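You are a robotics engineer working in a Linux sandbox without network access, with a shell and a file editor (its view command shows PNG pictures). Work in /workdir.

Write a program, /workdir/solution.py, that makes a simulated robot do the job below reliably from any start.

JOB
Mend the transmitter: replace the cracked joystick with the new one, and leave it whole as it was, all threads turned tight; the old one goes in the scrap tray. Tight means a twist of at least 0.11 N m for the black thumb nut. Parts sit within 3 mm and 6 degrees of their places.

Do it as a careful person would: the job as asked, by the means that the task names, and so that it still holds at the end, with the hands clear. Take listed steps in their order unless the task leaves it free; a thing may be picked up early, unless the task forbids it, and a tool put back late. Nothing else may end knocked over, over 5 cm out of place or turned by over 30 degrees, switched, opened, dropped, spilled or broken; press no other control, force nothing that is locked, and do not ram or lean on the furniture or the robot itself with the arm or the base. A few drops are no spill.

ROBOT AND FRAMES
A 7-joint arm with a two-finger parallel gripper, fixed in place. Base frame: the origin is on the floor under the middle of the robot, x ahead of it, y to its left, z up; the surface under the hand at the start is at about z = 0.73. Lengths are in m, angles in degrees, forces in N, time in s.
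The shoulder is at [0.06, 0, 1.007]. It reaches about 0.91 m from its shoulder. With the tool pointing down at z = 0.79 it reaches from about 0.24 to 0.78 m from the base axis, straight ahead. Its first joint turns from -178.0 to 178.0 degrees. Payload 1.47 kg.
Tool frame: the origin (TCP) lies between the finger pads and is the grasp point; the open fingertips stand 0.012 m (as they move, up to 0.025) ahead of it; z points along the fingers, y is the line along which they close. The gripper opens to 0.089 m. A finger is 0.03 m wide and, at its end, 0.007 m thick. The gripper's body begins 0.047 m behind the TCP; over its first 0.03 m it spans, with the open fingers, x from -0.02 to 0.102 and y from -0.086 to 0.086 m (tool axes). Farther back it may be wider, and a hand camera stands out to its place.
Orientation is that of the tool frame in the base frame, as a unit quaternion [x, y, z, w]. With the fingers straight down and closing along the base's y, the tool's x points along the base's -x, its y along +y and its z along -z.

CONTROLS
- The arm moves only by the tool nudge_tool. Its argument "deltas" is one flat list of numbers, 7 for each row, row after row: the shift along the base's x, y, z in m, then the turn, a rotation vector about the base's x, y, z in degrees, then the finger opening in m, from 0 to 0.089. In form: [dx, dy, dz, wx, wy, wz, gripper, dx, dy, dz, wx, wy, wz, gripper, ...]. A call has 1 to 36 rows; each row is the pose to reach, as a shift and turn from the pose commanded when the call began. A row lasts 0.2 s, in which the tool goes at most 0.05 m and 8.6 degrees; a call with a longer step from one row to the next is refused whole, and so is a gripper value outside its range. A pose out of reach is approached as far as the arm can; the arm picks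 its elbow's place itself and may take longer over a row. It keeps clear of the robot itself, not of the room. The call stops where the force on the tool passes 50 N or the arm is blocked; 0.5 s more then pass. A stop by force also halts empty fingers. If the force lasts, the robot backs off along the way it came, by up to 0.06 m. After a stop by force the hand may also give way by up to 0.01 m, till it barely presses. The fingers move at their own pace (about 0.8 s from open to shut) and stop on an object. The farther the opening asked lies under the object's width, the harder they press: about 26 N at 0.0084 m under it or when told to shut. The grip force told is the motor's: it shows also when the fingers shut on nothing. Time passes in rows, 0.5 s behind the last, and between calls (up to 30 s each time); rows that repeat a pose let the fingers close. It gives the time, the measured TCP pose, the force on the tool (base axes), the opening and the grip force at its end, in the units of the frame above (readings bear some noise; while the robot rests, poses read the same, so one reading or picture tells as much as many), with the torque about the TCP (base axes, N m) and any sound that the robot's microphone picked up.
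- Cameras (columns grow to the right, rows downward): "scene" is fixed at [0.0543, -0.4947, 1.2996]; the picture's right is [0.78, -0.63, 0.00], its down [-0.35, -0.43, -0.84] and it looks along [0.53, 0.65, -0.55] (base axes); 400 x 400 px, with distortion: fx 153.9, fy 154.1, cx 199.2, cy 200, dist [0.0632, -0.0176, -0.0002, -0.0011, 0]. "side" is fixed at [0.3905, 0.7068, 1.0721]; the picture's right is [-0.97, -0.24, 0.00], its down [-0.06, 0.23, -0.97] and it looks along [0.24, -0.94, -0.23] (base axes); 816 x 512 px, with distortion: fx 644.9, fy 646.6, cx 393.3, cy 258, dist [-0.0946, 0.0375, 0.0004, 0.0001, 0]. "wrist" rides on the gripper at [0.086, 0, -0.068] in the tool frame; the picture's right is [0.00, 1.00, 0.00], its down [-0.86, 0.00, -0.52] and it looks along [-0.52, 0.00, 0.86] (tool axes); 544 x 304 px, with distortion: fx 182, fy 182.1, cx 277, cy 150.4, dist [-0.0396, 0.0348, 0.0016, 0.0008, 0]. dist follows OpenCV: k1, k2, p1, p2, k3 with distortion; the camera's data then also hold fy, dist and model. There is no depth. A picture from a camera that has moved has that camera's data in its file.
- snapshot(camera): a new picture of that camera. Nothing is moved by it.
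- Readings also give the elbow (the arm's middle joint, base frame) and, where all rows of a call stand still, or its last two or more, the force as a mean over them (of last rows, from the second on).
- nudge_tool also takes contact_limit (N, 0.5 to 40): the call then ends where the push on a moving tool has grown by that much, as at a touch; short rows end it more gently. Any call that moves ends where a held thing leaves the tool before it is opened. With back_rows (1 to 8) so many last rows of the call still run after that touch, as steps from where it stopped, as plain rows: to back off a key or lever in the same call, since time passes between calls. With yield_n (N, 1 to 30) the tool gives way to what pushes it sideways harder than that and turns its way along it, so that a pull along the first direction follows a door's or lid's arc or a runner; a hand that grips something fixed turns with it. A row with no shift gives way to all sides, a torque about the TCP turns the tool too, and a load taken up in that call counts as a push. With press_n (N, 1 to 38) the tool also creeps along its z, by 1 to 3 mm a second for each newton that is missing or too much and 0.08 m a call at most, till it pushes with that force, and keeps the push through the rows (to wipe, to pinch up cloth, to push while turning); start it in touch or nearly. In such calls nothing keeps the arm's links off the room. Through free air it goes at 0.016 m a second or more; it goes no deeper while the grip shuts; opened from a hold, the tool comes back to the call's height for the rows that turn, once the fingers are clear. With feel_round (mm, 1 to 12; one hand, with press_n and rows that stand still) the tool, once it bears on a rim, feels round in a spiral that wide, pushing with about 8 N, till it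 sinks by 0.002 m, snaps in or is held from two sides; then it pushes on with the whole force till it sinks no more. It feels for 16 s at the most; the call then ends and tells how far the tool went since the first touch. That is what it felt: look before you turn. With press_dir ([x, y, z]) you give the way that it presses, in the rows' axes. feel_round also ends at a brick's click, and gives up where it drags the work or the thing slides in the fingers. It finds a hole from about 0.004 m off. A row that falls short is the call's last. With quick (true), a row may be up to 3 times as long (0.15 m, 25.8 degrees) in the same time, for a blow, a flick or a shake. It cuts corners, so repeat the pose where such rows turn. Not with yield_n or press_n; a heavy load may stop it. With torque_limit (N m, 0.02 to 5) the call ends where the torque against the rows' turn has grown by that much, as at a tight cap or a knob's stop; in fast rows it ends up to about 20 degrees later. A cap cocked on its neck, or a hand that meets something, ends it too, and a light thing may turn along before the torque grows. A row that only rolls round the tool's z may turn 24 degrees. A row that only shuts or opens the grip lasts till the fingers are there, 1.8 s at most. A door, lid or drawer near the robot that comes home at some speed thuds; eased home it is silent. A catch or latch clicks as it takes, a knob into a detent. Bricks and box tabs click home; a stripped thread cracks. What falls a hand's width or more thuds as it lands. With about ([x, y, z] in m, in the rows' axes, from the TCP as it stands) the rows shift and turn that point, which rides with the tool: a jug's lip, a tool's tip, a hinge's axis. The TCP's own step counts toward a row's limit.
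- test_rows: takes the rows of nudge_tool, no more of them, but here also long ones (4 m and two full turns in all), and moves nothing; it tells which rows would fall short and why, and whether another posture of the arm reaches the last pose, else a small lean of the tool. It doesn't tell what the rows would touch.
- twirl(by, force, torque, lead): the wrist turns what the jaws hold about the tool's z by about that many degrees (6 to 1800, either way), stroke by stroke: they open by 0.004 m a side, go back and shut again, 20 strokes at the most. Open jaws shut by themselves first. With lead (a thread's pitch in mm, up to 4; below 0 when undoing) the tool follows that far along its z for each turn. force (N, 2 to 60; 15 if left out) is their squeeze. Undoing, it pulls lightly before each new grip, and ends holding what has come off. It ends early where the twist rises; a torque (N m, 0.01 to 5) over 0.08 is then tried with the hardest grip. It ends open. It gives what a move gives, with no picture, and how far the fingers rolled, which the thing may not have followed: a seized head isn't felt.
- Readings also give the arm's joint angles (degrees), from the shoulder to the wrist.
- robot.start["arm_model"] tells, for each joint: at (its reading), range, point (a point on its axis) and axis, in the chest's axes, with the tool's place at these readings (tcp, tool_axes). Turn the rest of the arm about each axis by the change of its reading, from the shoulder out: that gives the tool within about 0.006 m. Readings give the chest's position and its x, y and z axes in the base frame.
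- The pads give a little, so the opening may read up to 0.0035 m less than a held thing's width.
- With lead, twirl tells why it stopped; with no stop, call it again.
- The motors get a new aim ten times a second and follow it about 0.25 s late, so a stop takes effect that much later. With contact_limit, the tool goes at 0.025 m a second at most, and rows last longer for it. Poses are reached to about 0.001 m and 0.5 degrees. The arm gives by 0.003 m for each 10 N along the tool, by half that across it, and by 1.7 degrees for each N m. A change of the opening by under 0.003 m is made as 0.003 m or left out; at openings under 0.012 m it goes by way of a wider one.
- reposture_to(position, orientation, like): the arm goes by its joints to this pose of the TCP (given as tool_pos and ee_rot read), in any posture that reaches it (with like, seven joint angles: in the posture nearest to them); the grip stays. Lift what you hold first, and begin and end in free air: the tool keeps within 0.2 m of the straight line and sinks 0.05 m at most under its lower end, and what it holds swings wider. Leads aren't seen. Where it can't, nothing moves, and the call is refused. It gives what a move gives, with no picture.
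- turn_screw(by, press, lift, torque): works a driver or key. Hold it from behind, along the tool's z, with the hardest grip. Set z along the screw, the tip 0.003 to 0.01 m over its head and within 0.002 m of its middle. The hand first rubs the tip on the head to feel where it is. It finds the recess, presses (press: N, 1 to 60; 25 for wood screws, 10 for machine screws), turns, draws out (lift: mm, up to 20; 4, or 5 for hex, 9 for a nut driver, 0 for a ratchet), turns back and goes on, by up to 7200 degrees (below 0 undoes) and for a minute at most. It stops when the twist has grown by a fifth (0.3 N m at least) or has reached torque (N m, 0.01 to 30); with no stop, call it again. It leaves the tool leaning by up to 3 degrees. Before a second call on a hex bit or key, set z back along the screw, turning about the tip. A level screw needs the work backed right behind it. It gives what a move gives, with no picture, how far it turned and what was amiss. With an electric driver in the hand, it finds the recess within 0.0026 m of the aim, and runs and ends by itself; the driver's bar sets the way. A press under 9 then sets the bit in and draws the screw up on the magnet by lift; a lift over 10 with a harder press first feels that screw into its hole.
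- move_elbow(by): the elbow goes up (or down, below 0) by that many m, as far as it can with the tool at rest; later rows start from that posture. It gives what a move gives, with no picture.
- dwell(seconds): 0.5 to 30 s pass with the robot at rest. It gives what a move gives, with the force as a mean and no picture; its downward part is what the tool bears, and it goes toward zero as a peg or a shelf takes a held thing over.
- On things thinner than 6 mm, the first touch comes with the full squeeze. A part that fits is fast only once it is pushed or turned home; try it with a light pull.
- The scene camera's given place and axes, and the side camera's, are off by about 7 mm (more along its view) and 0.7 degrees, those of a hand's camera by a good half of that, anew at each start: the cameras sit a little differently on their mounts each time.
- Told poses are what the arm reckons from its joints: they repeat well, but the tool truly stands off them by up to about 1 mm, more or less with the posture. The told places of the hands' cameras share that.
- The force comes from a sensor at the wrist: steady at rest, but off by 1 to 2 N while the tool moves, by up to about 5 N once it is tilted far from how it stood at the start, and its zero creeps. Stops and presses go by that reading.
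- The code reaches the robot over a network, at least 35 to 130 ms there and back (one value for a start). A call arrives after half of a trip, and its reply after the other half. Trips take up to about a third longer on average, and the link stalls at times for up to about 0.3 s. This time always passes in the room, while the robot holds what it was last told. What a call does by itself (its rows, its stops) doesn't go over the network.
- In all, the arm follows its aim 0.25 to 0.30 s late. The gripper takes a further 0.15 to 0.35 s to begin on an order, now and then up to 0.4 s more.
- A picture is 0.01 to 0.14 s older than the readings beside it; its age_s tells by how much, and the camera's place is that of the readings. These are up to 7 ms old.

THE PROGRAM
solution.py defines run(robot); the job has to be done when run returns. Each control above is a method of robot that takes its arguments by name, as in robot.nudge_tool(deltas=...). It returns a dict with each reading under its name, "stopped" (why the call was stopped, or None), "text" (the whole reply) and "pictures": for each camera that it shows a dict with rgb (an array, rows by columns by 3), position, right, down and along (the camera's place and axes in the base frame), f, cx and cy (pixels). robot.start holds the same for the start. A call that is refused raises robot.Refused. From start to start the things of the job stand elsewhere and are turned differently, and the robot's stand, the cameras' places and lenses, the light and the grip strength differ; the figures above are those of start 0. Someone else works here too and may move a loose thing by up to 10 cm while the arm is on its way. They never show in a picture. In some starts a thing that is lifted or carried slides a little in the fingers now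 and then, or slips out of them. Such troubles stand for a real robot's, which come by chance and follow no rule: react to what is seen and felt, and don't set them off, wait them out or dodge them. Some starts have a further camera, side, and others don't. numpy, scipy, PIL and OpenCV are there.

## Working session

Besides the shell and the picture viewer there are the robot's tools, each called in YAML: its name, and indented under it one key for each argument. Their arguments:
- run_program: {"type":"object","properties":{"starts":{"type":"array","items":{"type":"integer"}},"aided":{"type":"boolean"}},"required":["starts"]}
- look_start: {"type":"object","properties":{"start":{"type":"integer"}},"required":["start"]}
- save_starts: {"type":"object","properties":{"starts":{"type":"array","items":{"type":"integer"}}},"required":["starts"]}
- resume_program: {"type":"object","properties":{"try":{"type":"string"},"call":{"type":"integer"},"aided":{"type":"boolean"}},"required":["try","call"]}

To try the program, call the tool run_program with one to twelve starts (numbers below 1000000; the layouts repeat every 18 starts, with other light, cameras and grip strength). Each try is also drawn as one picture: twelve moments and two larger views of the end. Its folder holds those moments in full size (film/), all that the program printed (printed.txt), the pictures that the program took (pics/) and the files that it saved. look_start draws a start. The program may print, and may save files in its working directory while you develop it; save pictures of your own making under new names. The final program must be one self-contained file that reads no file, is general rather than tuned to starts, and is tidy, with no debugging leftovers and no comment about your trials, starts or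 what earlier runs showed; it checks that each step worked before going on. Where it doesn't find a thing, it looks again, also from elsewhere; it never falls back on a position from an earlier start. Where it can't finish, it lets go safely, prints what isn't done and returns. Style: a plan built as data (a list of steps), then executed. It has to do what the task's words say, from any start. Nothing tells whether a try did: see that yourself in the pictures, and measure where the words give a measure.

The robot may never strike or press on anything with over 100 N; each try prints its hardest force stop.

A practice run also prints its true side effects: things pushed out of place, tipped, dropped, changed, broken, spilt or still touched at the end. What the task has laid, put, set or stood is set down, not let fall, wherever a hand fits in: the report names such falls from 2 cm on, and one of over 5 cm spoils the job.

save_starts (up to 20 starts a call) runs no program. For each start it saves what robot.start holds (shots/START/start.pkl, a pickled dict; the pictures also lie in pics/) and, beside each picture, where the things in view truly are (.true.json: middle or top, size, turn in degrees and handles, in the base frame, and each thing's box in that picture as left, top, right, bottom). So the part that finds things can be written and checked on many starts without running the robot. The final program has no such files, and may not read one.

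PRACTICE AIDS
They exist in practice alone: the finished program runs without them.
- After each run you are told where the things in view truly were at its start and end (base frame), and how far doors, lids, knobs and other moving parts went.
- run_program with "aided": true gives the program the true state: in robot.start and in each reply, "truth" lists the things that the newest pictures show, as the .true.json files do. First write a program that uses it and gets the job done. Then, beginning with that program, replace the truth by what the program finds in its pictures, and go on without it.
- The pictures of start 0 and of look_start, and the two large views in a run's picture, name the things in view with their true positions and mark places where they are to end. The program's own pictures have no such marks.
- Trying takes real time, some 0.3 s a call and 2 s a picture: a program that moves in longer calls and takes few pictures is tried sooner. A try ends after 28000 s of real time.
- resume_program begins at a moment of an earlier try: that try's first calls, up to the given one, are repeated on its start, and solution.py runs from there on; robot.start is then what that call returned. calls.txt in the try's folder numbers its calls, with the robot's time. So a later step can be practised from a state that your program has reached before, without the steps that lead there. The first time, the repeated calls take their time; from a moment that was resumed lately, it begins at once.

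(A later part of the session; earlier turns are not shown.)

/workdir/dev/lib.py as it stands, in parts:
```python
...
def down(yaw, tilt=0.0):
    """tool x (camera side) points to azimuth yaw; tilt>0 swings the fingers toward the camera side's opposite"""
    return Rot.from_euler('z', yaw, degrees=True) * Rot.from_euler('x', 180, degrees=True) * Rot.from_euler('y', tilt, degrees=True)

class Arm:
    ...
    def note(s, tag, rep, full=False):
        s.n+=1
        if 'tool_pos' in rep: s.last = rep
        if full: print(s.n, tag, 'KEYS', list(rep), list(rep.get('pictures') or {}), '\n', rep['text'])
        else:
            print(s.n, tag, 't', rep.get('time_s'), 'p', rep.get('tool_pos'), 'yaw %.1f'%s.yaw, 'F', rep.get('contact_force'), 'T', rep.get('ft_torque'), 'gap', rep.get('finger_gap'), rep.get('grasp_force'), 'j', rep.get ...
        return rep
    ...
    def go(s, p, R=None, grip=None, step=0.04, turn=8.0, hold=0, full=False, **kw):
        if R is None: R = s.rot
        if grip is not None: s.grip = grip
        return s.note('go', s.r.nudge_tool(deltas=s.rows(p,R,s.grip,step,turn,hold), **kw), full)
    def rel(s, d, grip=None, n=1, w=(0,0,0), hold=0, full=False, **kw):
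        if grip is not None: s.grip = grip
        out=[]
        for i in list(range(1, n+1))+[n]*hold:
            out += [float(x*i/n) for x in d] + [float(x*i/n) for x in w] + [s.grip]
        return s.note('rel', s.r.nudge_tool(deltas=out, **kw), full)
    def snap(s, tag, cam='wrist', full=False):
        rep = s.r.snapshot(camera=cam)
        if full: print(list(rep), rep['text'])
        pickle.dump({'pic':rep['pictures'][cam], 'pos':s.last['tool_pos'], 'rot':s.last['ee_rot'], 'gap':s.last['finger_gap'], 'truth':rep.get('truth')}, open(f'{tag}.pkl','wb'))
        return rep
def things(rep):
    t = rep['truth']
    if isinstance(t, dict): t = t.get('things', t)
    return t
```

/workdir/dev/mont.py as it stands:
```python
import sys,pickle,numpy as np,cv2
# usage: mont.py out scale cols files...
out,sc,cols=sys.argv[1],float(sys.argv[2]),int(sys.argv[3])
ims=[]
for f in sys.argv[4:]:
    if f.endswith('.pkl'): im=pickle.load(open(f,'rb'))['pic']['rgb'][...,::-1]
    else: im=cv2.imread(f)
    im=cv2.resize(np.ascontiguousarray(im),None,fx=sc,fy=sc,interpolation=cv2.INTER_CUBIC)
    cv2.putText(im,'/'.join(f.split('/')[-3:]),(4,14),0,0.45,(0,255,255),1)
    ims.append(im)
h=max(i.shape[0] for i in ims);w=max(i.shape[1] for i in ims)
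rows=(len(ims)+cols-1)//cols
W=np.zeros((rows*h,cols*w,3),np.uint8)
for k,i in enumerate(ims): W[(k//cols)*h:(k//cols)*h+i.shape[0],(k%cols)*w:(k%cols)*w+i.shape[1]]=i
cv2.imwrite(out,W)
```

```bash
cd /workdir; cat >> dev/lib.py <<'E'
def show(rep, names=('nut',)):
    for t in things(rep):
        if any(n in t['name'] for n in names): print('    ', t['name'], t.get('centre'), t['yaw'], t.get('tilt'), t.get('foot_top_z'))
def spin(a, to):
    """turn about vertical via j7=0 side"""
    d = to - a.yaw
    n = max(1, math.ceil(abs(d)/20))
    a.rel([0,0,0], n=n, w=(0,0,d))
def tip(gap): return 0.012+math.sqrt(0.055**2-(gap/2-0.0089)**2)-0.04204
E
cat > dev/e4.py <<'E'
def run(robot):
    a = Arm(robot); a.grip=0.0
    a.rel([0,0,0.01]); 
    a.rel([0,0,0], n=10, w=(0,0,-190.3))   # test which way is possible
    a.snap('h0')
    print(a.yaw)
E
cat > dev/e4.py <<'E'
def run(robot):
    a = Arm(robot); a.grip=0.0
    print(a.last['joint angles'], a.yaw)
    a.rel([0,0,0.01]); 
    a.rel([0,0,0], n=10, w=(0,0,-190.3))
    a.snap('h0')
    a.go([0.46,0.06,0.86], down(0))
    a.go([0.46,0.06,0.765], down(0), step=0.02)
    a.snap('h1')
    a.rel([0,0,-0.012], n=12, contact_limit=2)
    show(a.snap('h2'))
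    a.rel([0,0,0],0.03); a.rel([0,0,0.03],n=3)
    show(a.snap('h3'))
    a.go([0.46,0.06,0.86], down(0))
    a.go([0.6215,-0.085,0.86], down(0))
    a.snap('p0')
    a.go([0.6215,-0.085,0.83], down(0), 0.03, step=0.01)
    a.go([0.6215,-0.085,0.8095], down(0), 0.03, step=0.005, contact_limit=5)
    for k in range(3):
        rep=a.note('twirl', robot.twirl(by=-1800, force=30, lead=-0.8), True)
        show(a.snap('t%d'%k))
        if rep['finger_gap']<0.02: break
    a.grip=0.0
    a.rel([0,0,0.04],n=6)
    j7=a.last['joint angles'][6]
    d=-a.yaw
    if abs(j7-d)>180: d+=360*np.sign(j7-d)
    a.rel([0,0,0], n=max(1,math.ceil(abs(d)/20)), w=(0,0,d))
    a.go([0.46,-0.06,0.86], down(0))
    a.go([0.46,-0.06,0.765], down(0), step=0.02)
    a.rel([0,0,-0.012], n=12, contact_limit=2)
    show(a.snap('h4'))
    a.rel([0,0,0],0.03); a.rel([0,0,0.03],n=3)
    a.go([0.46,-0.06,0.86], down(0))
    a.go([0.6215,-0.01,0.86], down(0),0.025)
    a.snap('p1')
    a.go([0.6215,-0.01,0.83], down(0), step=0.01)
    a.go([0.6215,-0.01,0.8105], down(0), step=0.005, contact_limit=5)
    a.snap('p2')
    a.rel([0,0,0],0.0,hold=2)
    show(a.snap('p3'),('plate',))
    a.rel([0,0,0.02],n=10, contact_limit=15)
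    show(a.snap('p4'),('plate','joy'))
    a.rel([0,0,0.05],n=10, contact_limit=15)
    show(a.snap('p5'),('plate','joy')); a.snap('s5','side')
    a.go([0.38,-0.01,0.88], down(0))
    a.go([0.38,-0.01,0.78], down(0), step=0.02)
    a.snap('p6')
    a.rel([0,0,-0.015], n=15, contact_limit=2)
    show(a.snap('p7'),('plate','joy'))
    a.rel([0,0,0],0.025); a.rel([0,0,0.05],n=3)
    show(a.snap('p8'),('plate','joy','nut'))
    a.go([0.38,-0.01,0.88], down(0),0.089)
    a.go([0.6215,0.028,0.86], down(0))
    a.snap('j0'); a.snap('s6','side')
    a.go([0.6215,0.028,0.86], down(90))
    a.snap('j1')
E
cat dev/lib.py dev/e4.py > solution.py; cat runs/004_start0/calls.txt | tail -8
```

```text
29 124.9 s snapshot
30 158.5 s twirl
31 217.6 s twirl
32 217.6 s snapshot
33 217.7 s snapshot
34 219.5 s nudge_tool
35 219.5 s snapshot
36 219.6 s snapshot
```

resume_program:
  try: "004_start0"
  call: 34
  aided: true

```text
start 0: the program ran to its end; ended at 468 s after 57 calls; force stops 0; side effects: none; picture: runs/005_start0/film.png
truly, at the start (base frame, m): new joystick middle [0.68, 0.195, 0.758], turned 114.0 degrees; joystick middle [0.622, -0.048, 0.782], turned -90.0 degrees; orange face plate middle [0.622, -0.01, 0.785], turned -90.0 degrees; black thumb nut middle [0.622, 0.065, 0.789], turned -90.0 degrees; black thumb nut middle [0.622, -0.085, 0.789], turned -90.0 degrees; cracked joystick middle [0.622, 0.028, 0.782], turned -90.0 degrees; scrap tray inside top [0.585, -0.265, 0.733], turned -95.0 degrees; scrap tray middle [0.585, -0.265, 0.742], turned -95.0 degrees; grey transmitter middle [0.616, -0.01, 0.765], turned -90.0 degrees
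truly, at the end (base frame, m): new joystick middle [0.68, 0.195, 0.758], turned 114.0 degrees; joystick middle [0.622, -0.048, 0.782], turned -90.0 degrees; orange face plate middle [0.381, -0.01, 0.745], turned -90.0 degrees; black thumb nut middle [0.46, 0.06, 0.736], turned 88.0 degrees; black thumb nut middle [0.461, -0.06, 0.736], turned -95.0 degrees; cracked joystick middle [0.621, 0.027, 0.782], turned -90.0 degrees; scrap tray inside top [0.585, -0.265, 0.733], turned -95.0 degrees; grey transmitter middle [0.616, -0.01, 0.765], turned -90.0 degrees; transmitter leaflet middle [0.851, -0.013, 0.863], turned -90.0 degrees; scrap tray middle [0.585, -0.265, 0.742], turned -95.0 degrees
0 0 [0.79, 0.821]
     cracked joystick [0.621, 0.027, 0.782] -90.0 0 [0.754, 0.81]
28 rel t 451.6 p [0.6223, -0.0102, 0.8808] yaw -0.2 F [0.2, 0.1, -0.5] T [-0.03, 0.02, 0.01] gap 0.0087 25.6 j [-7.7, 22.4, 7.6, 102.3, -3.4, 55.3, 1.5]  
     new joystick [0.68, 0.195, 0.758] 114.0 0 [0.73, 0.786]
     joystick [0.622, -0.048, 0.782] -90.0 0 [0.754, 0.81]
     orange face plate [0.622, -0.01, 0.856] -90.0 0 [0.84, 0.871]
     cracked joystick [0.621, 0.027, 0.782] -90.0 0 [0.754, 0.81]
29 go t 453.7 p [0.3796, -0.0096, 0.8805] yaw 0.3 F [0.0, 0.1, -0.5] T [-0.04, 0.0, 0.01] gap 0.0087 26.3 j [-8.2, -22.4, 6.6, 154.1, 3.3, 48.4, -4.6]  
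30 go t 455.5 p [0.3799, -0.0101, 0.7791] yaw -0.2 F [0.5, 0.2, -0.3] T [-0.05, 0.06, 0.01] gap 0.0087 26.6 j [-8.9, -4.7, 7.3, 159.5, 1.5, 25.2, -2.8]  
31 rel t 458.3 p [0.3806, -0.0102, 0.7708] yaw -0.2 F [0.2, 0.1, -0.2] T [-0.06, 0.0, 0.01] gap 0.0087 25.9 j [-9.0, -2.7, 7.3, 159.5, 1.0, 23.2, -2.4] STOP stopped in row 11: the force on the tool changed by as much as was asked; the commanded pose now lies on the row's line, as far along as the tool got
     new joystick [0.68, 0.195, 0.758] 114.0 0 [0.73, 0.786]
     joystick [0.622, -0.048, 0.782] -90.0 0 [0.754, 0.81]
     orange face plate [0.381, -0.01, 0.746] -90.0 0 [0.73, 0.761]
     cracked joystick [0.621, 0.027, 0.782] -90.0 0 [0.754, 0.81]
32 rel t 459.7 p [0.3806, -0.0102, 0.7708] yaw -0.2 F [0.1, 0.0, 0.0] T [-0.03, 0.02, 0.01] gap 0.0249 0.1 j [-9.0, -2.7, 7.3, 159.5, 1.0, 23.2, -2.4]  
33 rel t 461.0 p [0.38, -0.0103, 0.8208] yaw -0.2 F [0.4, 0.0, 0.1] T [0.0, 0.06, 0.0] gap 0.0249 0.0 j [-8.3, -13.2, 6.8, 158.2, 2.8, 35.0, -3.8]  
     new joystick [0.68, 0.195, 0.758] 114.0 0 [0.73, 0.786]
     joystick [0.622, -0.048, 0.782] -90.0 0 [0.754, 0.81]
     orange face plate [0.381, -0.01, 0.745] -90.0 0 [0.73, 0.761]
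     black thumb nut [0.46, 0.06, 0.736] 88.0 0 [0.73, 0.743]
     black thumb nut [0.461, -0.06, 0.736] -95.0 0 [0.73, 0.743]
     cracked joystick [0.621, 0.027, 0.782] -90.0 0 [0.754, 0.81]
34 go t 462.6 p [0.3797, -0.0103, 0.8801] yaw 0.3 F [0.1, 0.2, -0.3] T [-0.06, 0.0, 0.01] gap 0.0887 0.1 j [-7.8, -22.4, 6.2, 154.1, 3.0, 48.2, -4.4]  
35 go t 464.6 p [0.6219, 0.0279, 0.8598] yaw -0.3 F [0.3, 0.3, 0.0] T [-0.07, 0.02, 0.01] gap 0.0887 0.2 j [-4.4, 24.2, 8.3, 103.5, -4.3, 52.5, 6.0]  
36 go t 467.7 p [0.6213, 0.0285, 0.8603] yaw 90.4 F [0.2, 0.2, 0.1] T [-0.04, 0.03, 0.01] gap 0.0887 0.0 j [-17.0, 25.5, 22.6, 103.5, -11.8, 53.1, -79.7]
```

```bash
cd /workdir; R=runs/005_start0; grep -v -e '^chest' -e '^elbow' $R/printed.txt | cut -c1-200 | head -75; python3 dev/mont.py a.png 1.8 2 $R/h1.pkl $R/h3.pkl $R/p0.pkl $R/p3.pkl $R/p5.pkl $R/p8.pkl;  python3 dev/mont.py b.png 3 1 $R/j0.pkl $R/j1.pkl; python3 - <<'E'
import pickle,cv2,numpy as np
L=[]
for n in ('s5','s6'):
    im=pickle.load(open(f'/workdir/runs/005_start0/{n}.pkl','rb'))['pic']['rgb'][...,::-1]
    L.append(cv2.resize(im[250:450,270:470],None,fx=4.5,fy=4.5,interpolation=cv2.INTER_CUBIC))
cv2.imwrite('/workdir/c.png',np.hstack(L))
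E
```

```text
[-26.3, 30.9, 38.2, 102.3, -22.3, 54.9, -169.1] -169.67276138980264
1 rel t 220.3 p [0.6206, 0.0653, 0.8611] yaw -169.7 F [0.0, -0.1, -0.2] T [-0.02, -0.02, 0.0] gap 0.0181 26.0 j [-26.6, 30.1, 38.7, 101.8, -21.7, 56.1, -169.6]  
2 rel t 222.9 p [0.6203, 0.065, 0.8613] yaw 0.1 F [0.0, -0.3, 0.1] T [0.04, -0.02, 0.0] gap 0.0181 25.5 j [1.6, 24.2, 5.8, 103.1, -3.3, 52.6, 8.8]  
3 go t 224.7 p [0.4607, 0.0601, 0.8596] yaw -0.2 F [0.4, -0.6, -0.2] T [0.06, 0.03, -0.01] gap 0.0181 25.8 j [1.6, -2.8, 7.0, 139.3, 0.5, 43.8, 8.3]  
4 go t 226.3 p [0.4595, 0.0605, 0.7644] yaw -0.2 F [0.0, -0.1, -0.4] T [-0.01, -0.03, 0.0] gap 0.0181 25.8 j [2.0, 11.1, 6.3, 142.9, -2.8, 26.0, 10.9]  
5 rel t 228.7 p [0.46, 0.0603, 0.758] yaw -0.2 F [-0.1, -0.3, 0.0] T [0.02, -0.05, 0.01] gap 0.0181 25.7 j [2.0, 12.3, 6.1, 142.8, -3.2, 24.9, 11.1] STOP stopped in row 9: the force on the tool change
     black thumb nut [0.46, 0.06, 0.737] 88.0 0 [0.73, 0.743]
     black thumb nut [0.622, -0.085, 0.789] -90.0 0 [0.783, 0.796]
6 rel t 230.2 p [0.46, 0.0603, 0.7579] yaw -0.1 F [-0.3, -0.3, 0.0] T [0.04, -0.07, 0.01] gap 0.03 0.1 j [2.0, 12.3, 6.2, 142.8, -3.2, 24.9, 11.1]  
7 rel t 231.4 p [0.4596, 0.0602, 0.7879] yaw -0.1 F [0.0, -0.2, -0.2] T [0.01, -0.02, 0.0] gap 0.03 0.0 j [1.7, 7.1, 6.7, 142.7, -1.7, 30.1, 10.0]  
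     black thumb nut [0.46, 0.06, 0.736] 88.0 0 [0.73, 0.743]
     black thumb nut [0.622, -0.085, 0.789] -90.0 0 [0.783, 0.796]
8 go t 232.6 p [0.4593, 0.0598, 0.8604] yaw 0.3 F [-0.2, 0.3, 0.6] T [-0.07, -0.05, -0.01] gap 0.03 0.1 j [1.6, -3.2, 6.9, 139.7, 0.5, 43.5, 7.8]  
9 go t 234.4 p [0.6223, -0.0851, 0.8594] yaw -0.1 F [0.1, 0.3, -0.4] T [-0.06, 0.0, -0.01] gap 0.03 0.1 j [-8.2, 25.2, -0.4, 101.7, 0.0, 53.1, -8.4]  
10 go t 235.7 p [0.6217, -0.0845, 0.8305] yaw -0.1 F [0.1, 0.1, 0.1] T [-0.02, -0.01, 0.0] gap 0.03 0.0 j [-8.6, 27.6, -0.1, 103.1, 0.7, 49.3, -9.0]  
11 go t 237.3 p [0.6212, -0.0855, 0.8096] yaw -0.2 F [0.1, 0.2, 0.3] T [-0.04, 0.0, 0.0] gap 0.03 0.0 j [-8.2, 29.5, -0.5, 104.1, 0.0, 46.3, -8.4]  
12 twirl KEYS ['stopped', 'text', 'time_s', 'tool_pos', 'ee_rot', 'contact_force', 'mean force', 'ft_torque', 'finger_gap', 'grasp_force', 'joint angles', 'elbow', 'chest position', 'chest axes', 'fin
 time_s: 304.9
tool_pos: [0.6224, -0.0847, 0.8126]
ee_rot: [0.0, 1.0, -0.002, 0.008]
contact_force: [0.0, -0.2, 0.1]
mean force: [-0.17, -0.14, 0.1]
ft_torque: [0.01, -0.01, 0.01]
finger_gap: 0.0279
grasp_force: 0.1
joint angles: [-36.5, 33.2, 31.9, 104.0, -22.8, 48.3, -173.7]
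fingers rolled: -900.0
strokes: 6
     black thumb nut [0.622, -0.085, 0.791] 90.0 0 [0.785, 0.798]
13 twirl KEYS ['stopped', 'text', 'time_s', 'tool_pos', 'ee_rot', 'contact_force', 'mean force', 'ft_torque', 'finger_gap', 'grasp_force', 'joint angles', 'elbow', 'chest position', 'chest axes', 'fin
 time_s: 380.7
tool_pos: [0.621, -0.0852, 0.8156]
ee_rot: [-0.003, 1.0, 0.004, 0.007]
contact_force: [0.2, -0.1, -0.2]
mean force: [0.18, -0.09, -0.31]
ft_torque: [-0.01, 0.01, 0.0]
finger_gap: 0.0279
grasp_force: 0.1
joint angles: [-36.8, 32.7, 31.9, 104.1, -21.7, 48.7, -175.0]
fingers rolled: -900.0
strokes: 6
     black thumb nut [0.621, -0.085, 0.793] -93.0 0 [0.787, 0.8]
14 twirl KEYS ['stopped', 'text', 'time_s', 'tool_pos', 'ee_rot', 'contact_force', 'ft_torque', 'finger_gap', 'grasp_force', 'joint angles', 'elbow', 'chest position', 'chest axes', 'fingers rolled', 
 time_s: 426.0
tool_pos: [0.6204, -0.0852, 0.8222]
ee_rot: [-0.002, 1.0, 0.007, 0.01]
contact_force: [0.1, 0.4, -0.2]
ft_torque: [-0.08, -0.01, 0.0]
finger_gap: 0.0181
grasp_force: 26.0
joint angles: [-37.4, 31.9, 32.4, 104.3, -20.7, 48.9, -175.6]
fingers rolled: -540.0
strokes: 4
stopped: it has come off its thread and is still held
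     black thumb nut [0.621, -0.085, 0.8] 85.0 2 [0.793, 0.807]
15 rel t 427.9 p [0.62, -0.0857, 0.8619] yaw -179.8 F [-0.3, 0.3, -0.2] T [-0.07, -0.05, 0.0] gap 0.0181 26.0 j [-41.7, 29.3, 37.9, 102.6, -20.6, 54.3, -175.7]  
16 rel t 430.6 p [0.6203, -0.0852, 0.8617] yaw 0.2 F [0.0, 0.2, -0.2] T [-0.05, -0.01, 0.01] gap 0.0181 26.0 j [-13.3, 25.4, 5.7, 101.0, -4.1, 54.7, -6.0]  
17 go t 432.4 p [0.4599, -0.0598, 0.8595] yaw -0.2 F [0.0, 0.2, -0.4] T [-0.04, -0.02, 0.01] gap 0.0181 25.9 j [-14.5, -3.0, 6.0, 139.6, 0.3, 43.4, -8.5]  
18 go t 434.1 p [0.4603, -0.0606, 0.7654] yaw 0.3 F [-0.1, 0.0, 0.1] T [-0.02, -0.02, 0.01] gap 0.0181 25.8 j [-14.3, 10.9, 5.4, 142.9, -2.1, 26.0, -7.5]  
19 rel t 436.4 p [0.4607, -0.0602, 0.7588] yaw 0.3 F [0.1, -0.1, -0.1] T [0.0, -0.01, 0.01] gap 0.0181 25.4 j [-14.2, 12.1, 5.2, 142.8, -2.4, 24.8, -7.2] STOP stopped in row 9: the force on the tool c
     black thumb nut [0.46, 0.06, 0.736] 88.0 0 [0.73, 0.743]
     black thumb nut [0.461, -0.06, 0.737] -95.0 0 [0.73, 0.743]
20 rel t 437.9 p [0.4607, -0.0602, 0.7588] yaw 0.3 F [0.0, -0.1, -0.5] T [0.0, -0.01, 0.01] gap 0.03 0.1 j [-14.2, 12.1, 5.2, 142.8, -2.4, 24.8, -7.2]  
21 rel t 439.1 p [0.4599, -0.0602, 0.7884] yaw 0.3 F [0.1, -0.1, 0.1] T [-0.01, 0.01, 0.01] gap 0.03 0.0 j [-14.4, 6.9, 5.7, 142.8, -1.1, 30.0, -8.1]  
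22 go t 440.1 p [0.4598, -0.0597, 0.86] yaw -0.2 F [0.0, -0.1, 0.5] T [-0.01, -0.01, 0.01] gap 0.03 0.1 j [-14.1, -3.1, 5.7, 139.8, 0.0, 43.3, -8.2]  
23 go t 441.7 p [0.6226, -0.0103, 0.8602] yaw -0.2 F [0.4, 0.1, -0.2] T [-0.03, 0.04, 0.02] gap 0.0249 0.1 j [-7.8, 24.6, 7.7, 102.7, -4.0, 53.5, 1.9]  
24 go t 443.2 p [0.6207, -0.0098, 0.8297] yaw 0.3 F [0.3, 0.1, -0.3] T [-0.04, 0.03, 0.01] gap 0.0249 0.0 j [-7.7, 26.5, 7.5, 105.4, -4.4, 48.2, 1.6]  
25 go t 444.6 p [0.6214, -0.0103, 0.8105] yaw -0.2 F [0.0, 0.4, 0.0] T [-0.07, -0.01, 0.0] gap 0.0249 0.0 j [-7.5, 28.5, 7.2, 105.8, -4.7, 45.9, 2.2]  
26 rel t 446.3 p [0.6214, -0.0103, 0.8108] yaw -0.2 F [0.2, 0.2, 0.0] T [-0.08, 0.01, 0.02] gap 0.0087 25.9 j [-7.5, 28.5, 7.1, 105.8, -4.7, 45.9, 2.2]  
     orange face plate [0.622, -0.01, 0.785] -90.0 0 [0.77, 0.801]
27 rel t 448.9 p [0.6218, -0.0103, 0.8313] yaw -0.2 F [0.2, 0.2, -0.5] T [-0.06, 0.03, 0.02] gap 0.0087 26.1 j [-7.6, 26.6, 7.3, 105.0, -4.3, 48.5, 2.0]  
     new joystick [0.68, 0.195, 0.758] 114.0 0 [0.73, 0.786]
     joystick [0.622, -0.048, 0.782] -90.0 0 [0.754, 0.81]
     orange face plate [0.622, -0.01, 0.806] -90.0 0 [0.79, 0.821]
     cracked joystick [0.621, 0.027, 0.782] -90.0 0 [0.754, 0.81]
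```

View /workdir/a.png

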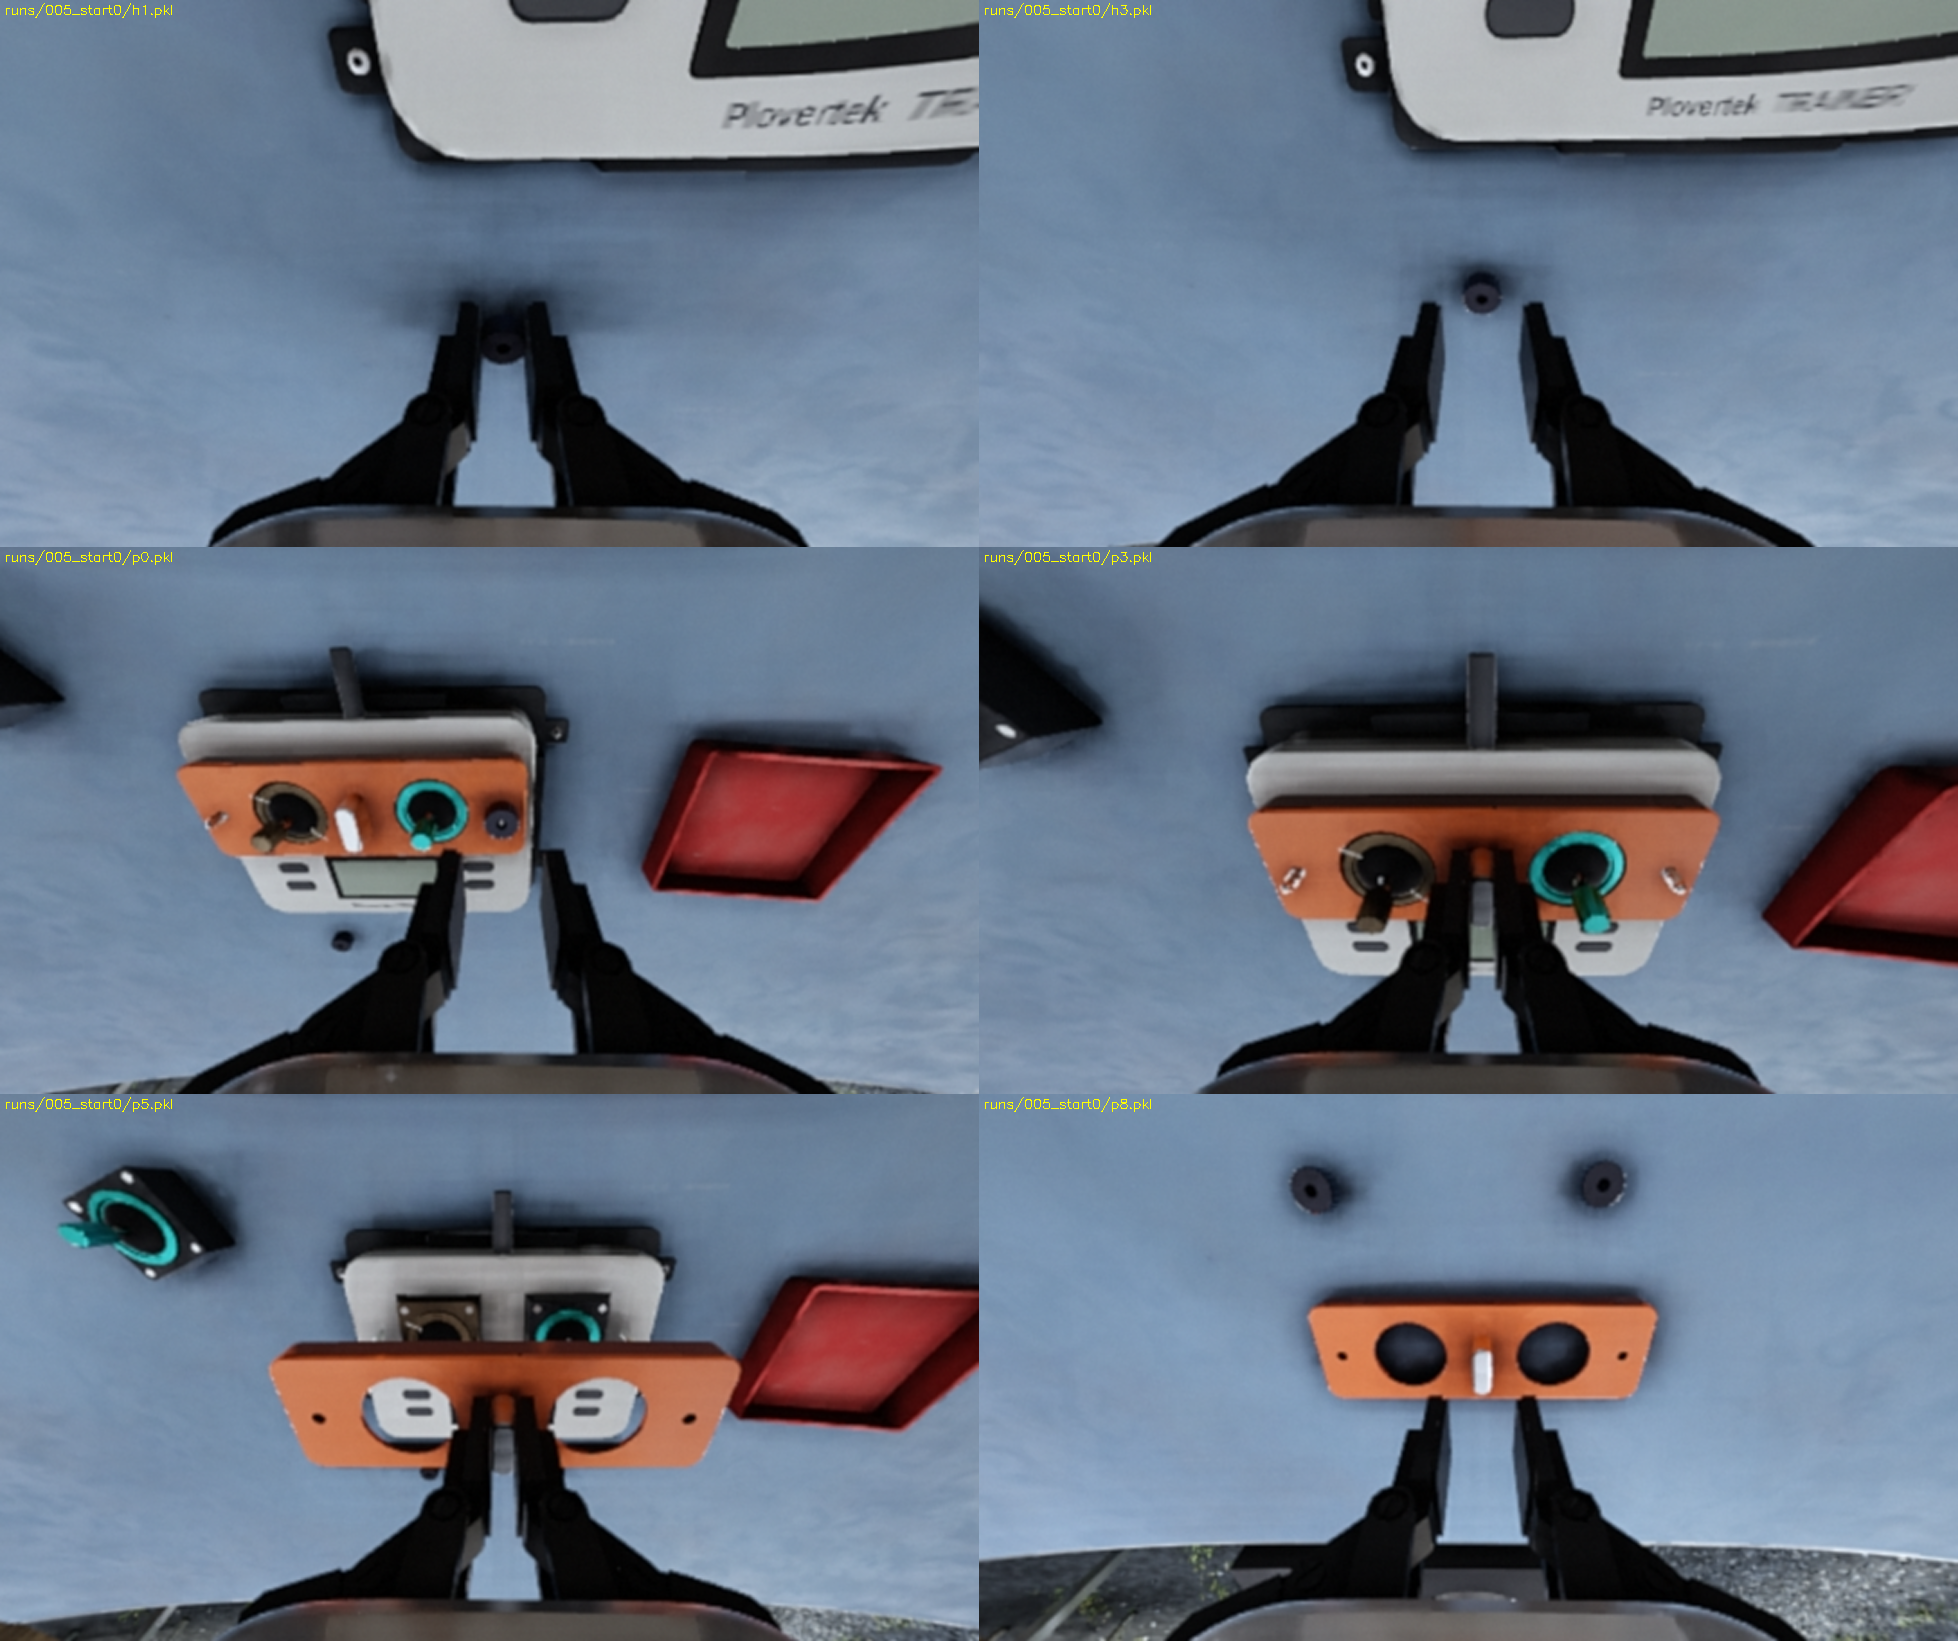

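View /workdir/b.png

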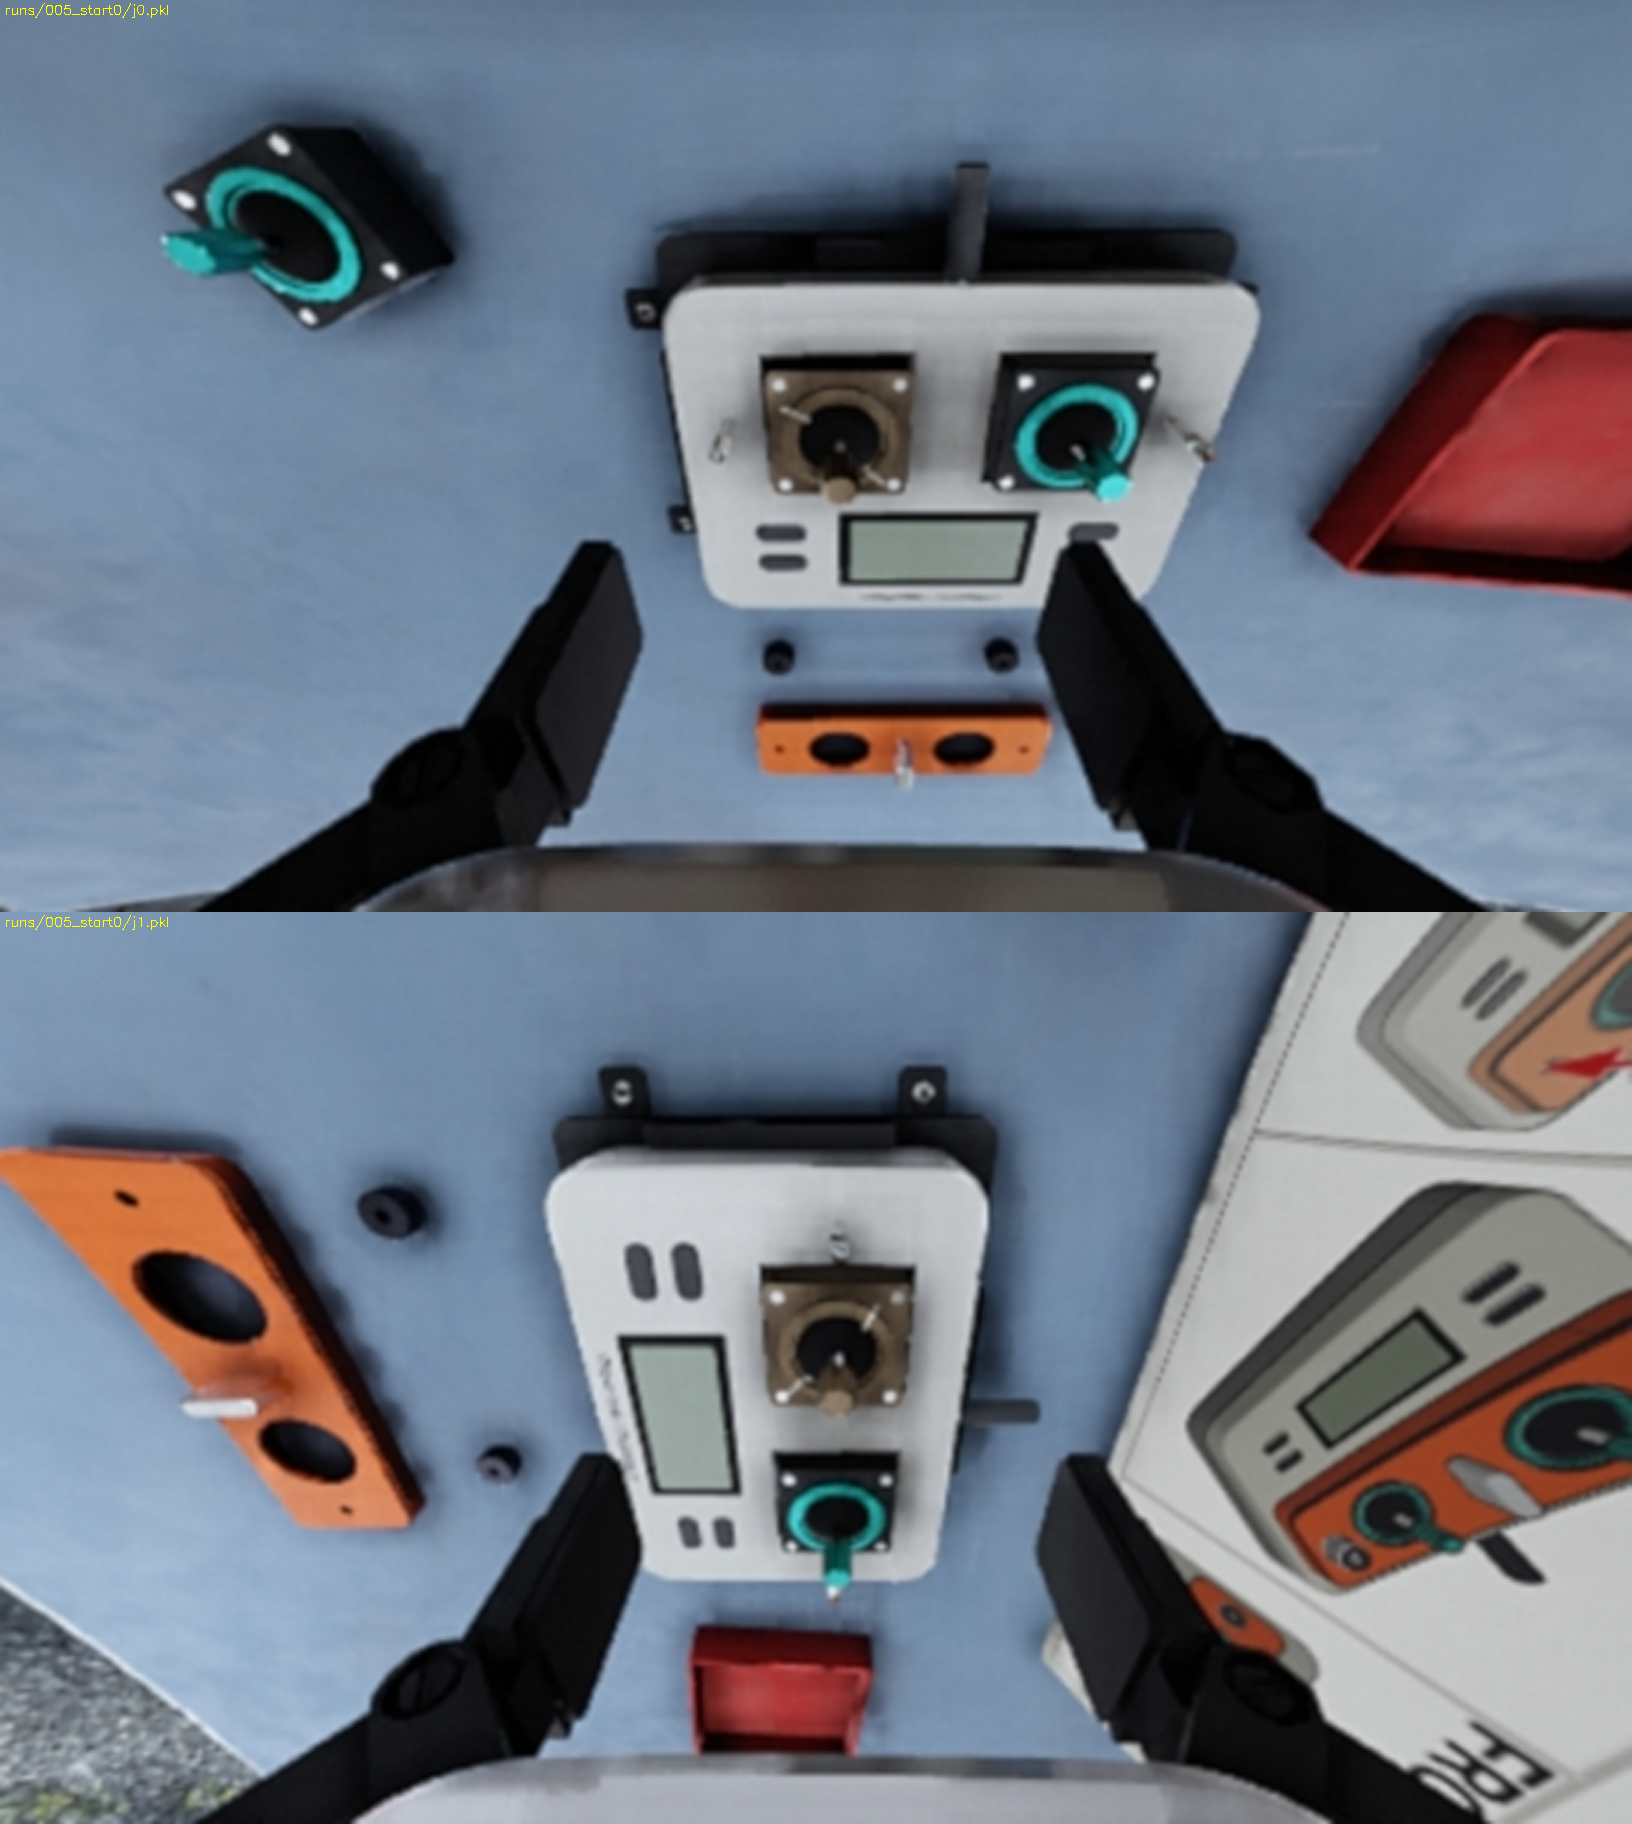

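View /workdir/c.png

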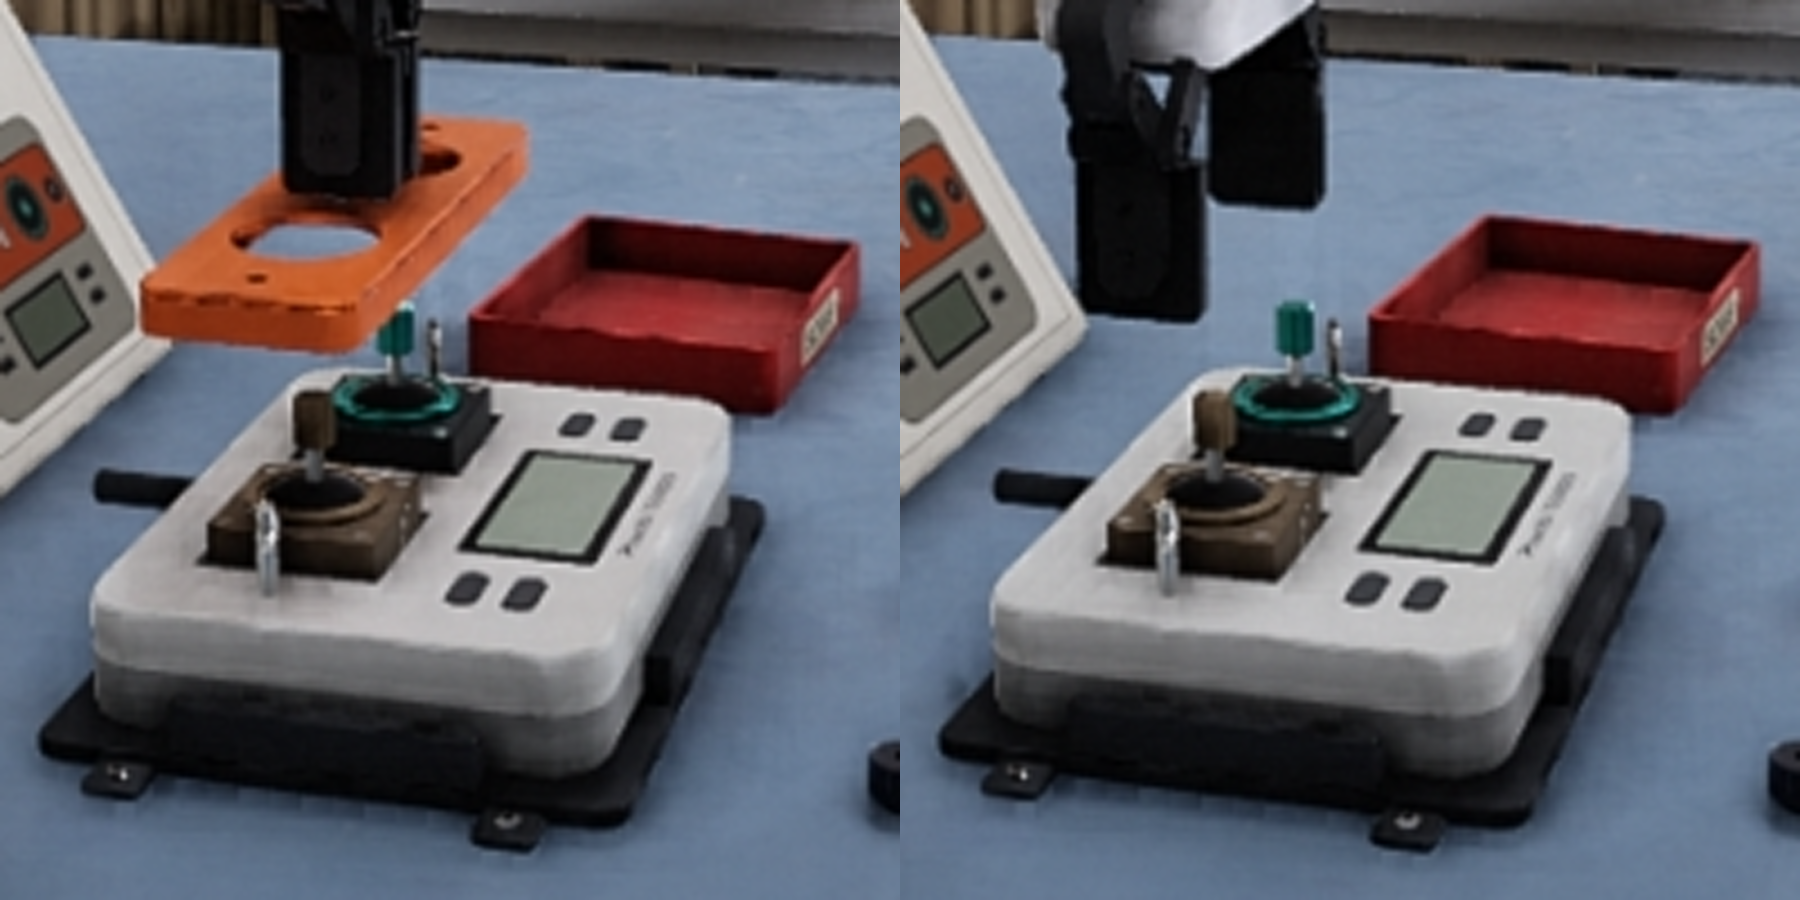

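```bash
cd /workdir; cat > dev/e5.py <<'E'
def run(robot):
    a = Arm(robot); a.grip=0.06
    J=('joy',)
    a.go([0.621,0.0275,0.83], down(90), step=0.01)
    a.go([0.621,0.0275,0.7715+tip(0.046)], down(90), step=0.005, contact_limit=5)
    a.snap('a0')
    a.rel([0,0,0],0.0,hold=2)
    a.snap('a1')
    for k in range(3):
        a.rel([0,0,0.002],n=2); show(a.snap('a2'),('crack',))
    a.rel([0,0,0.02],n=10,contact_limit=20); show(a.snap('a3'),('crack',))
    a.rel([0,0,0.05],n=5); show(a.snap('a4'),('crack',)); a.snap('sa','side')
    a.go([0.585,-0.265,0.87], down(85))
    a.go([0.585,-0.265,0.785], down(85), step=0.02); a.snap('a5')
    a.rel([0,0,-0.015], n=15, contact_limit=2)
    show(a.snap('a6'),('crack',))
    a.rel([0,0,0],0.06); a.rel([0,0,0.08],n=4); a.snap('a7')
    a.go([0.621,0.0275,0.86], down(90),0.089); a.snap('b0')
    a.go([0.621,0.0275,0.83], down(90),0.089); a.snap('b1')
    a.go([0.621,0.0275,0.86], down(90),0.089)
    a.go([0.68,0.195,0.86], down(114),0.07); a.snap('b2')
    a.go([0.68,0.195,0.80], down(114),0.07,step=0.01); a.snap('b3')
    a.go([0.68,0.195,0.7475+tip(0.046)], down(114),step=0.005, contact_limit=5); a.snap('b4')
    a.rel([0,0,0],0.0,hold=2); a.snap('b5')
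    a.rel([0,0,0.09],n=6); show(a.snap('b6'),('new',))
    a.go([0.621,0.0275,0.86], down(90)); a.snap('b7')
    a.go([0.621,0.0275,0.82], down(90),step=0.01); show(a.snap('b8'),('new',))
    a.rel([0,0,-0.03], n=30, contact_limit=3, full=True); show(a.snap('b9'),('new',))
    for k in range(3):
        a.rel([0,0,-0.0015], n=2, hold=2, full=True); show(a.snap('c0'),('new',))
        if a.last['contact_force'][2]>12: break
    a.rel([0,0,0],0.06); a.rel([0,0,0.06],n=4); show(a.snap('c1'),('new',))
E
cat dev/lib.py dev/e5.py > solution.py; cat runs/005_start0/calls.txt | tail -4
```

```text
88 464.6 s snapshot
89 464.7 s snapshot
90 467.7 s nudge_tool
91 467.7 s snapshot
```

resume_program:
  try: "005_start0"
  call: 90
  aided: true

```text
start 0: the program ran to its end; ended at 525 s after 54 calls; force stops 0; side effects: none; picture: runs/006_start0/film.png
truly, at the start (base frame, m): new joystick middle [0.68, 0.195, 0.758], turned 114.0 degrees; joystick middle [0.622, -0.048, 0.782], turned -90.0 degrees; orange face plate middle [0.622, -0.01, 0.785], turned -90.0 degrees; black thumb nut middle [0.622, 0.065, 0.789], turned -90.0 degrees; black thumb nut middle [0.622, -0.085, 0.789], turned -90.0 degrees; cracked joystick middle [0.622, 0.028, 0.782], turned -90.0 degrees; scrap tray inside top [0.585, -0.265, 0.733], turned -95.0 degrees; scrap tray middle [0.585, -0.265, 0.742], turned -95.0 degrees; grey transmitter middle [0.616, -0.01, 0.765], turned -90.0 degrees
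truly, at the end (base frame, m): new joystick middle [0.622, 0.028, 0.782], turned 90.0 degrees; joystick middle [0.622, -0.048, 0.782], turned -90.0 degrees; orange face plate middle [0.381, -0.01, 0.745], turned -90.0 degrees; black thumb nut middle [0.46, 0.06, 0.736], turned 88.0 degrees; black thumb nut middle [0.461, -0.06, 0.736], turned -95.0 degrees; cracked joystick middle [0.586, -0.265, 0.761], turned -95.0 degrees; scrap tray inside top [0.585, -0.265, 0.733], turned -95.0 degrees; grey transmitter middle [0.616, -0.01, 0.765], turned -90.0 degrees; transmitter leaflet middle [0.851, -0.013, 0.863], turned -90.0 degrees; scrap tray middle [0.585, -0.265, 0.742], turned -95.0 degrees
e_s: 518.4
tool_pos: [0.6219, 0.0271, 0.7953]
ee_rot: [0.708, 0.707, 0.001, 0.0]
contact_force: [0.3, 0.1, 2.8]
mean force: [0.08, 0.07, 2.56]
ft_torque: [-0.02, 0.1, 0.02]
finger_gap: 0.046
grasp_force: 25.7
joint angles: [-15.0, 31.8, 19.8, 105.5, -14.5, 45.1, -77.6]
elbow: [0.254, -0.0341, 1.23]
joints allow a turn about the tool's z of: [300.0, -120.0]
chest position: [0.0001, 0.0001, 1.007]
chest axes: [[1.0, 0.0, 0.0], [0.0, 1.0, 0.0], [0.0, 0.0, 1.0]]
     new joystick [0.622, 0.028, 0.782] 90.0 0 [0.754, 0.81]
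26 rel KEYS ['stopped', 'text', 'time_s', 'tool_pos', 'ee_rot', 'contact_force', 'mean force', 'ft_torque', 'finger_gap', 'grasp_force', 'joint angles', 'elbow', "joints allow a turn about the tool's z of", 'chest position', 'chest axes', 'truth', 'pictures'] [] 
 time_s: 519.8
tool_pos: [0.6221, 0.0272, 0.7952]
ee_rot: [0.708, 0.707, 0.001, 0.0]
contact_force: [-1.1, -0.1, 6.4]
mean force: [-1.23, -0.07, 6.4]
ft_torque: [0.01, 0.17, 0.03]
finger_gap: 0.046
grasp_force: 26.1
joint angles: [-15.0, 31.8, 19.8, 105.4, -14.5, 45.1, -77.6]
elbow: [0.254, -0.0341, 1.23]
joints allow a turn about the tool's z of: [300.0, -120.0]
chest position: [-0.0, 0.0001, 1.007]
chest axes: [[1.0, 0.0, 0.0002], [0.0, 1.0, 0.0], [-0.0002, 0.0, 1.0]]
     new joystick [0.622, 0.028, 0.782] 90.0 0 [0.754, 0.81]
27 rel KEYS ['stopped', 'text', 'time_s', 'tool_pos', 'ee_rot', 'contact_force', 'mean force', 'ft_torque', 'finger_gap', 'grasp_force', 'joint angles', 'elbow', "joints allow a turn about the tool's z of", 'chest position', 'chest axes', 'truth', 'pictures'] [] 
 time_s: 521.3
tool_pos: [0.6221, 0.0273, 0.7952]
ee_rot: [0.708, 0.707, 0.001, 0.001]
contact_force: [-1.0, -0.7, 7.8]
mean force: [-1.0, -0.76, 7.77]
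ft_torque: [0.0, 0.2, 0.03]
finger_gap: 0.046
grasp_force: 25.4
joint angles: [-14.9, 31.8, 19.8, 105.5, -14.5, 45.1, -77.5]
elbow: [0.254, -0.0341, 1.23]
joints allow a turn about the tool's z of: [300.0, -120.0]
chest position: [-0.0001, 0.0001, 1.007]
chest axes: [[1.0, 0.0, 0.0002], [0.0, 1.0, 0.0], [-0.0002, 0.0, 1.0]]
     new joystick [0.622, 0.028, 0.782] 90.0 0 [0.754, 0.81]
28 rel t 523.6 p [0.6217, 0.0273, 0.7953] yaw 89.9 F [0.0, 0.1, 0.3] T [-0.03, -0.01, 0.03] gap 0.06 0.2 j [-15.0, 31.7, 19.8, 105.7, -14.5, 44.9, -77.5]  
29 rel t 525.0 p [0.6208, 0.0278, 0.8507] yaw 89.9 F [0.0, -0.1, -0.1] T [0.0, -0.01, 0.02] gap 0.06 0.0 j [-16.1, 26.1, 21.5, 104.2, -11.8, 51.7, -79.3]  
     new joystick [0.622, 0.028, 0.782] 90.0 0 [0.754, 0.81]
```

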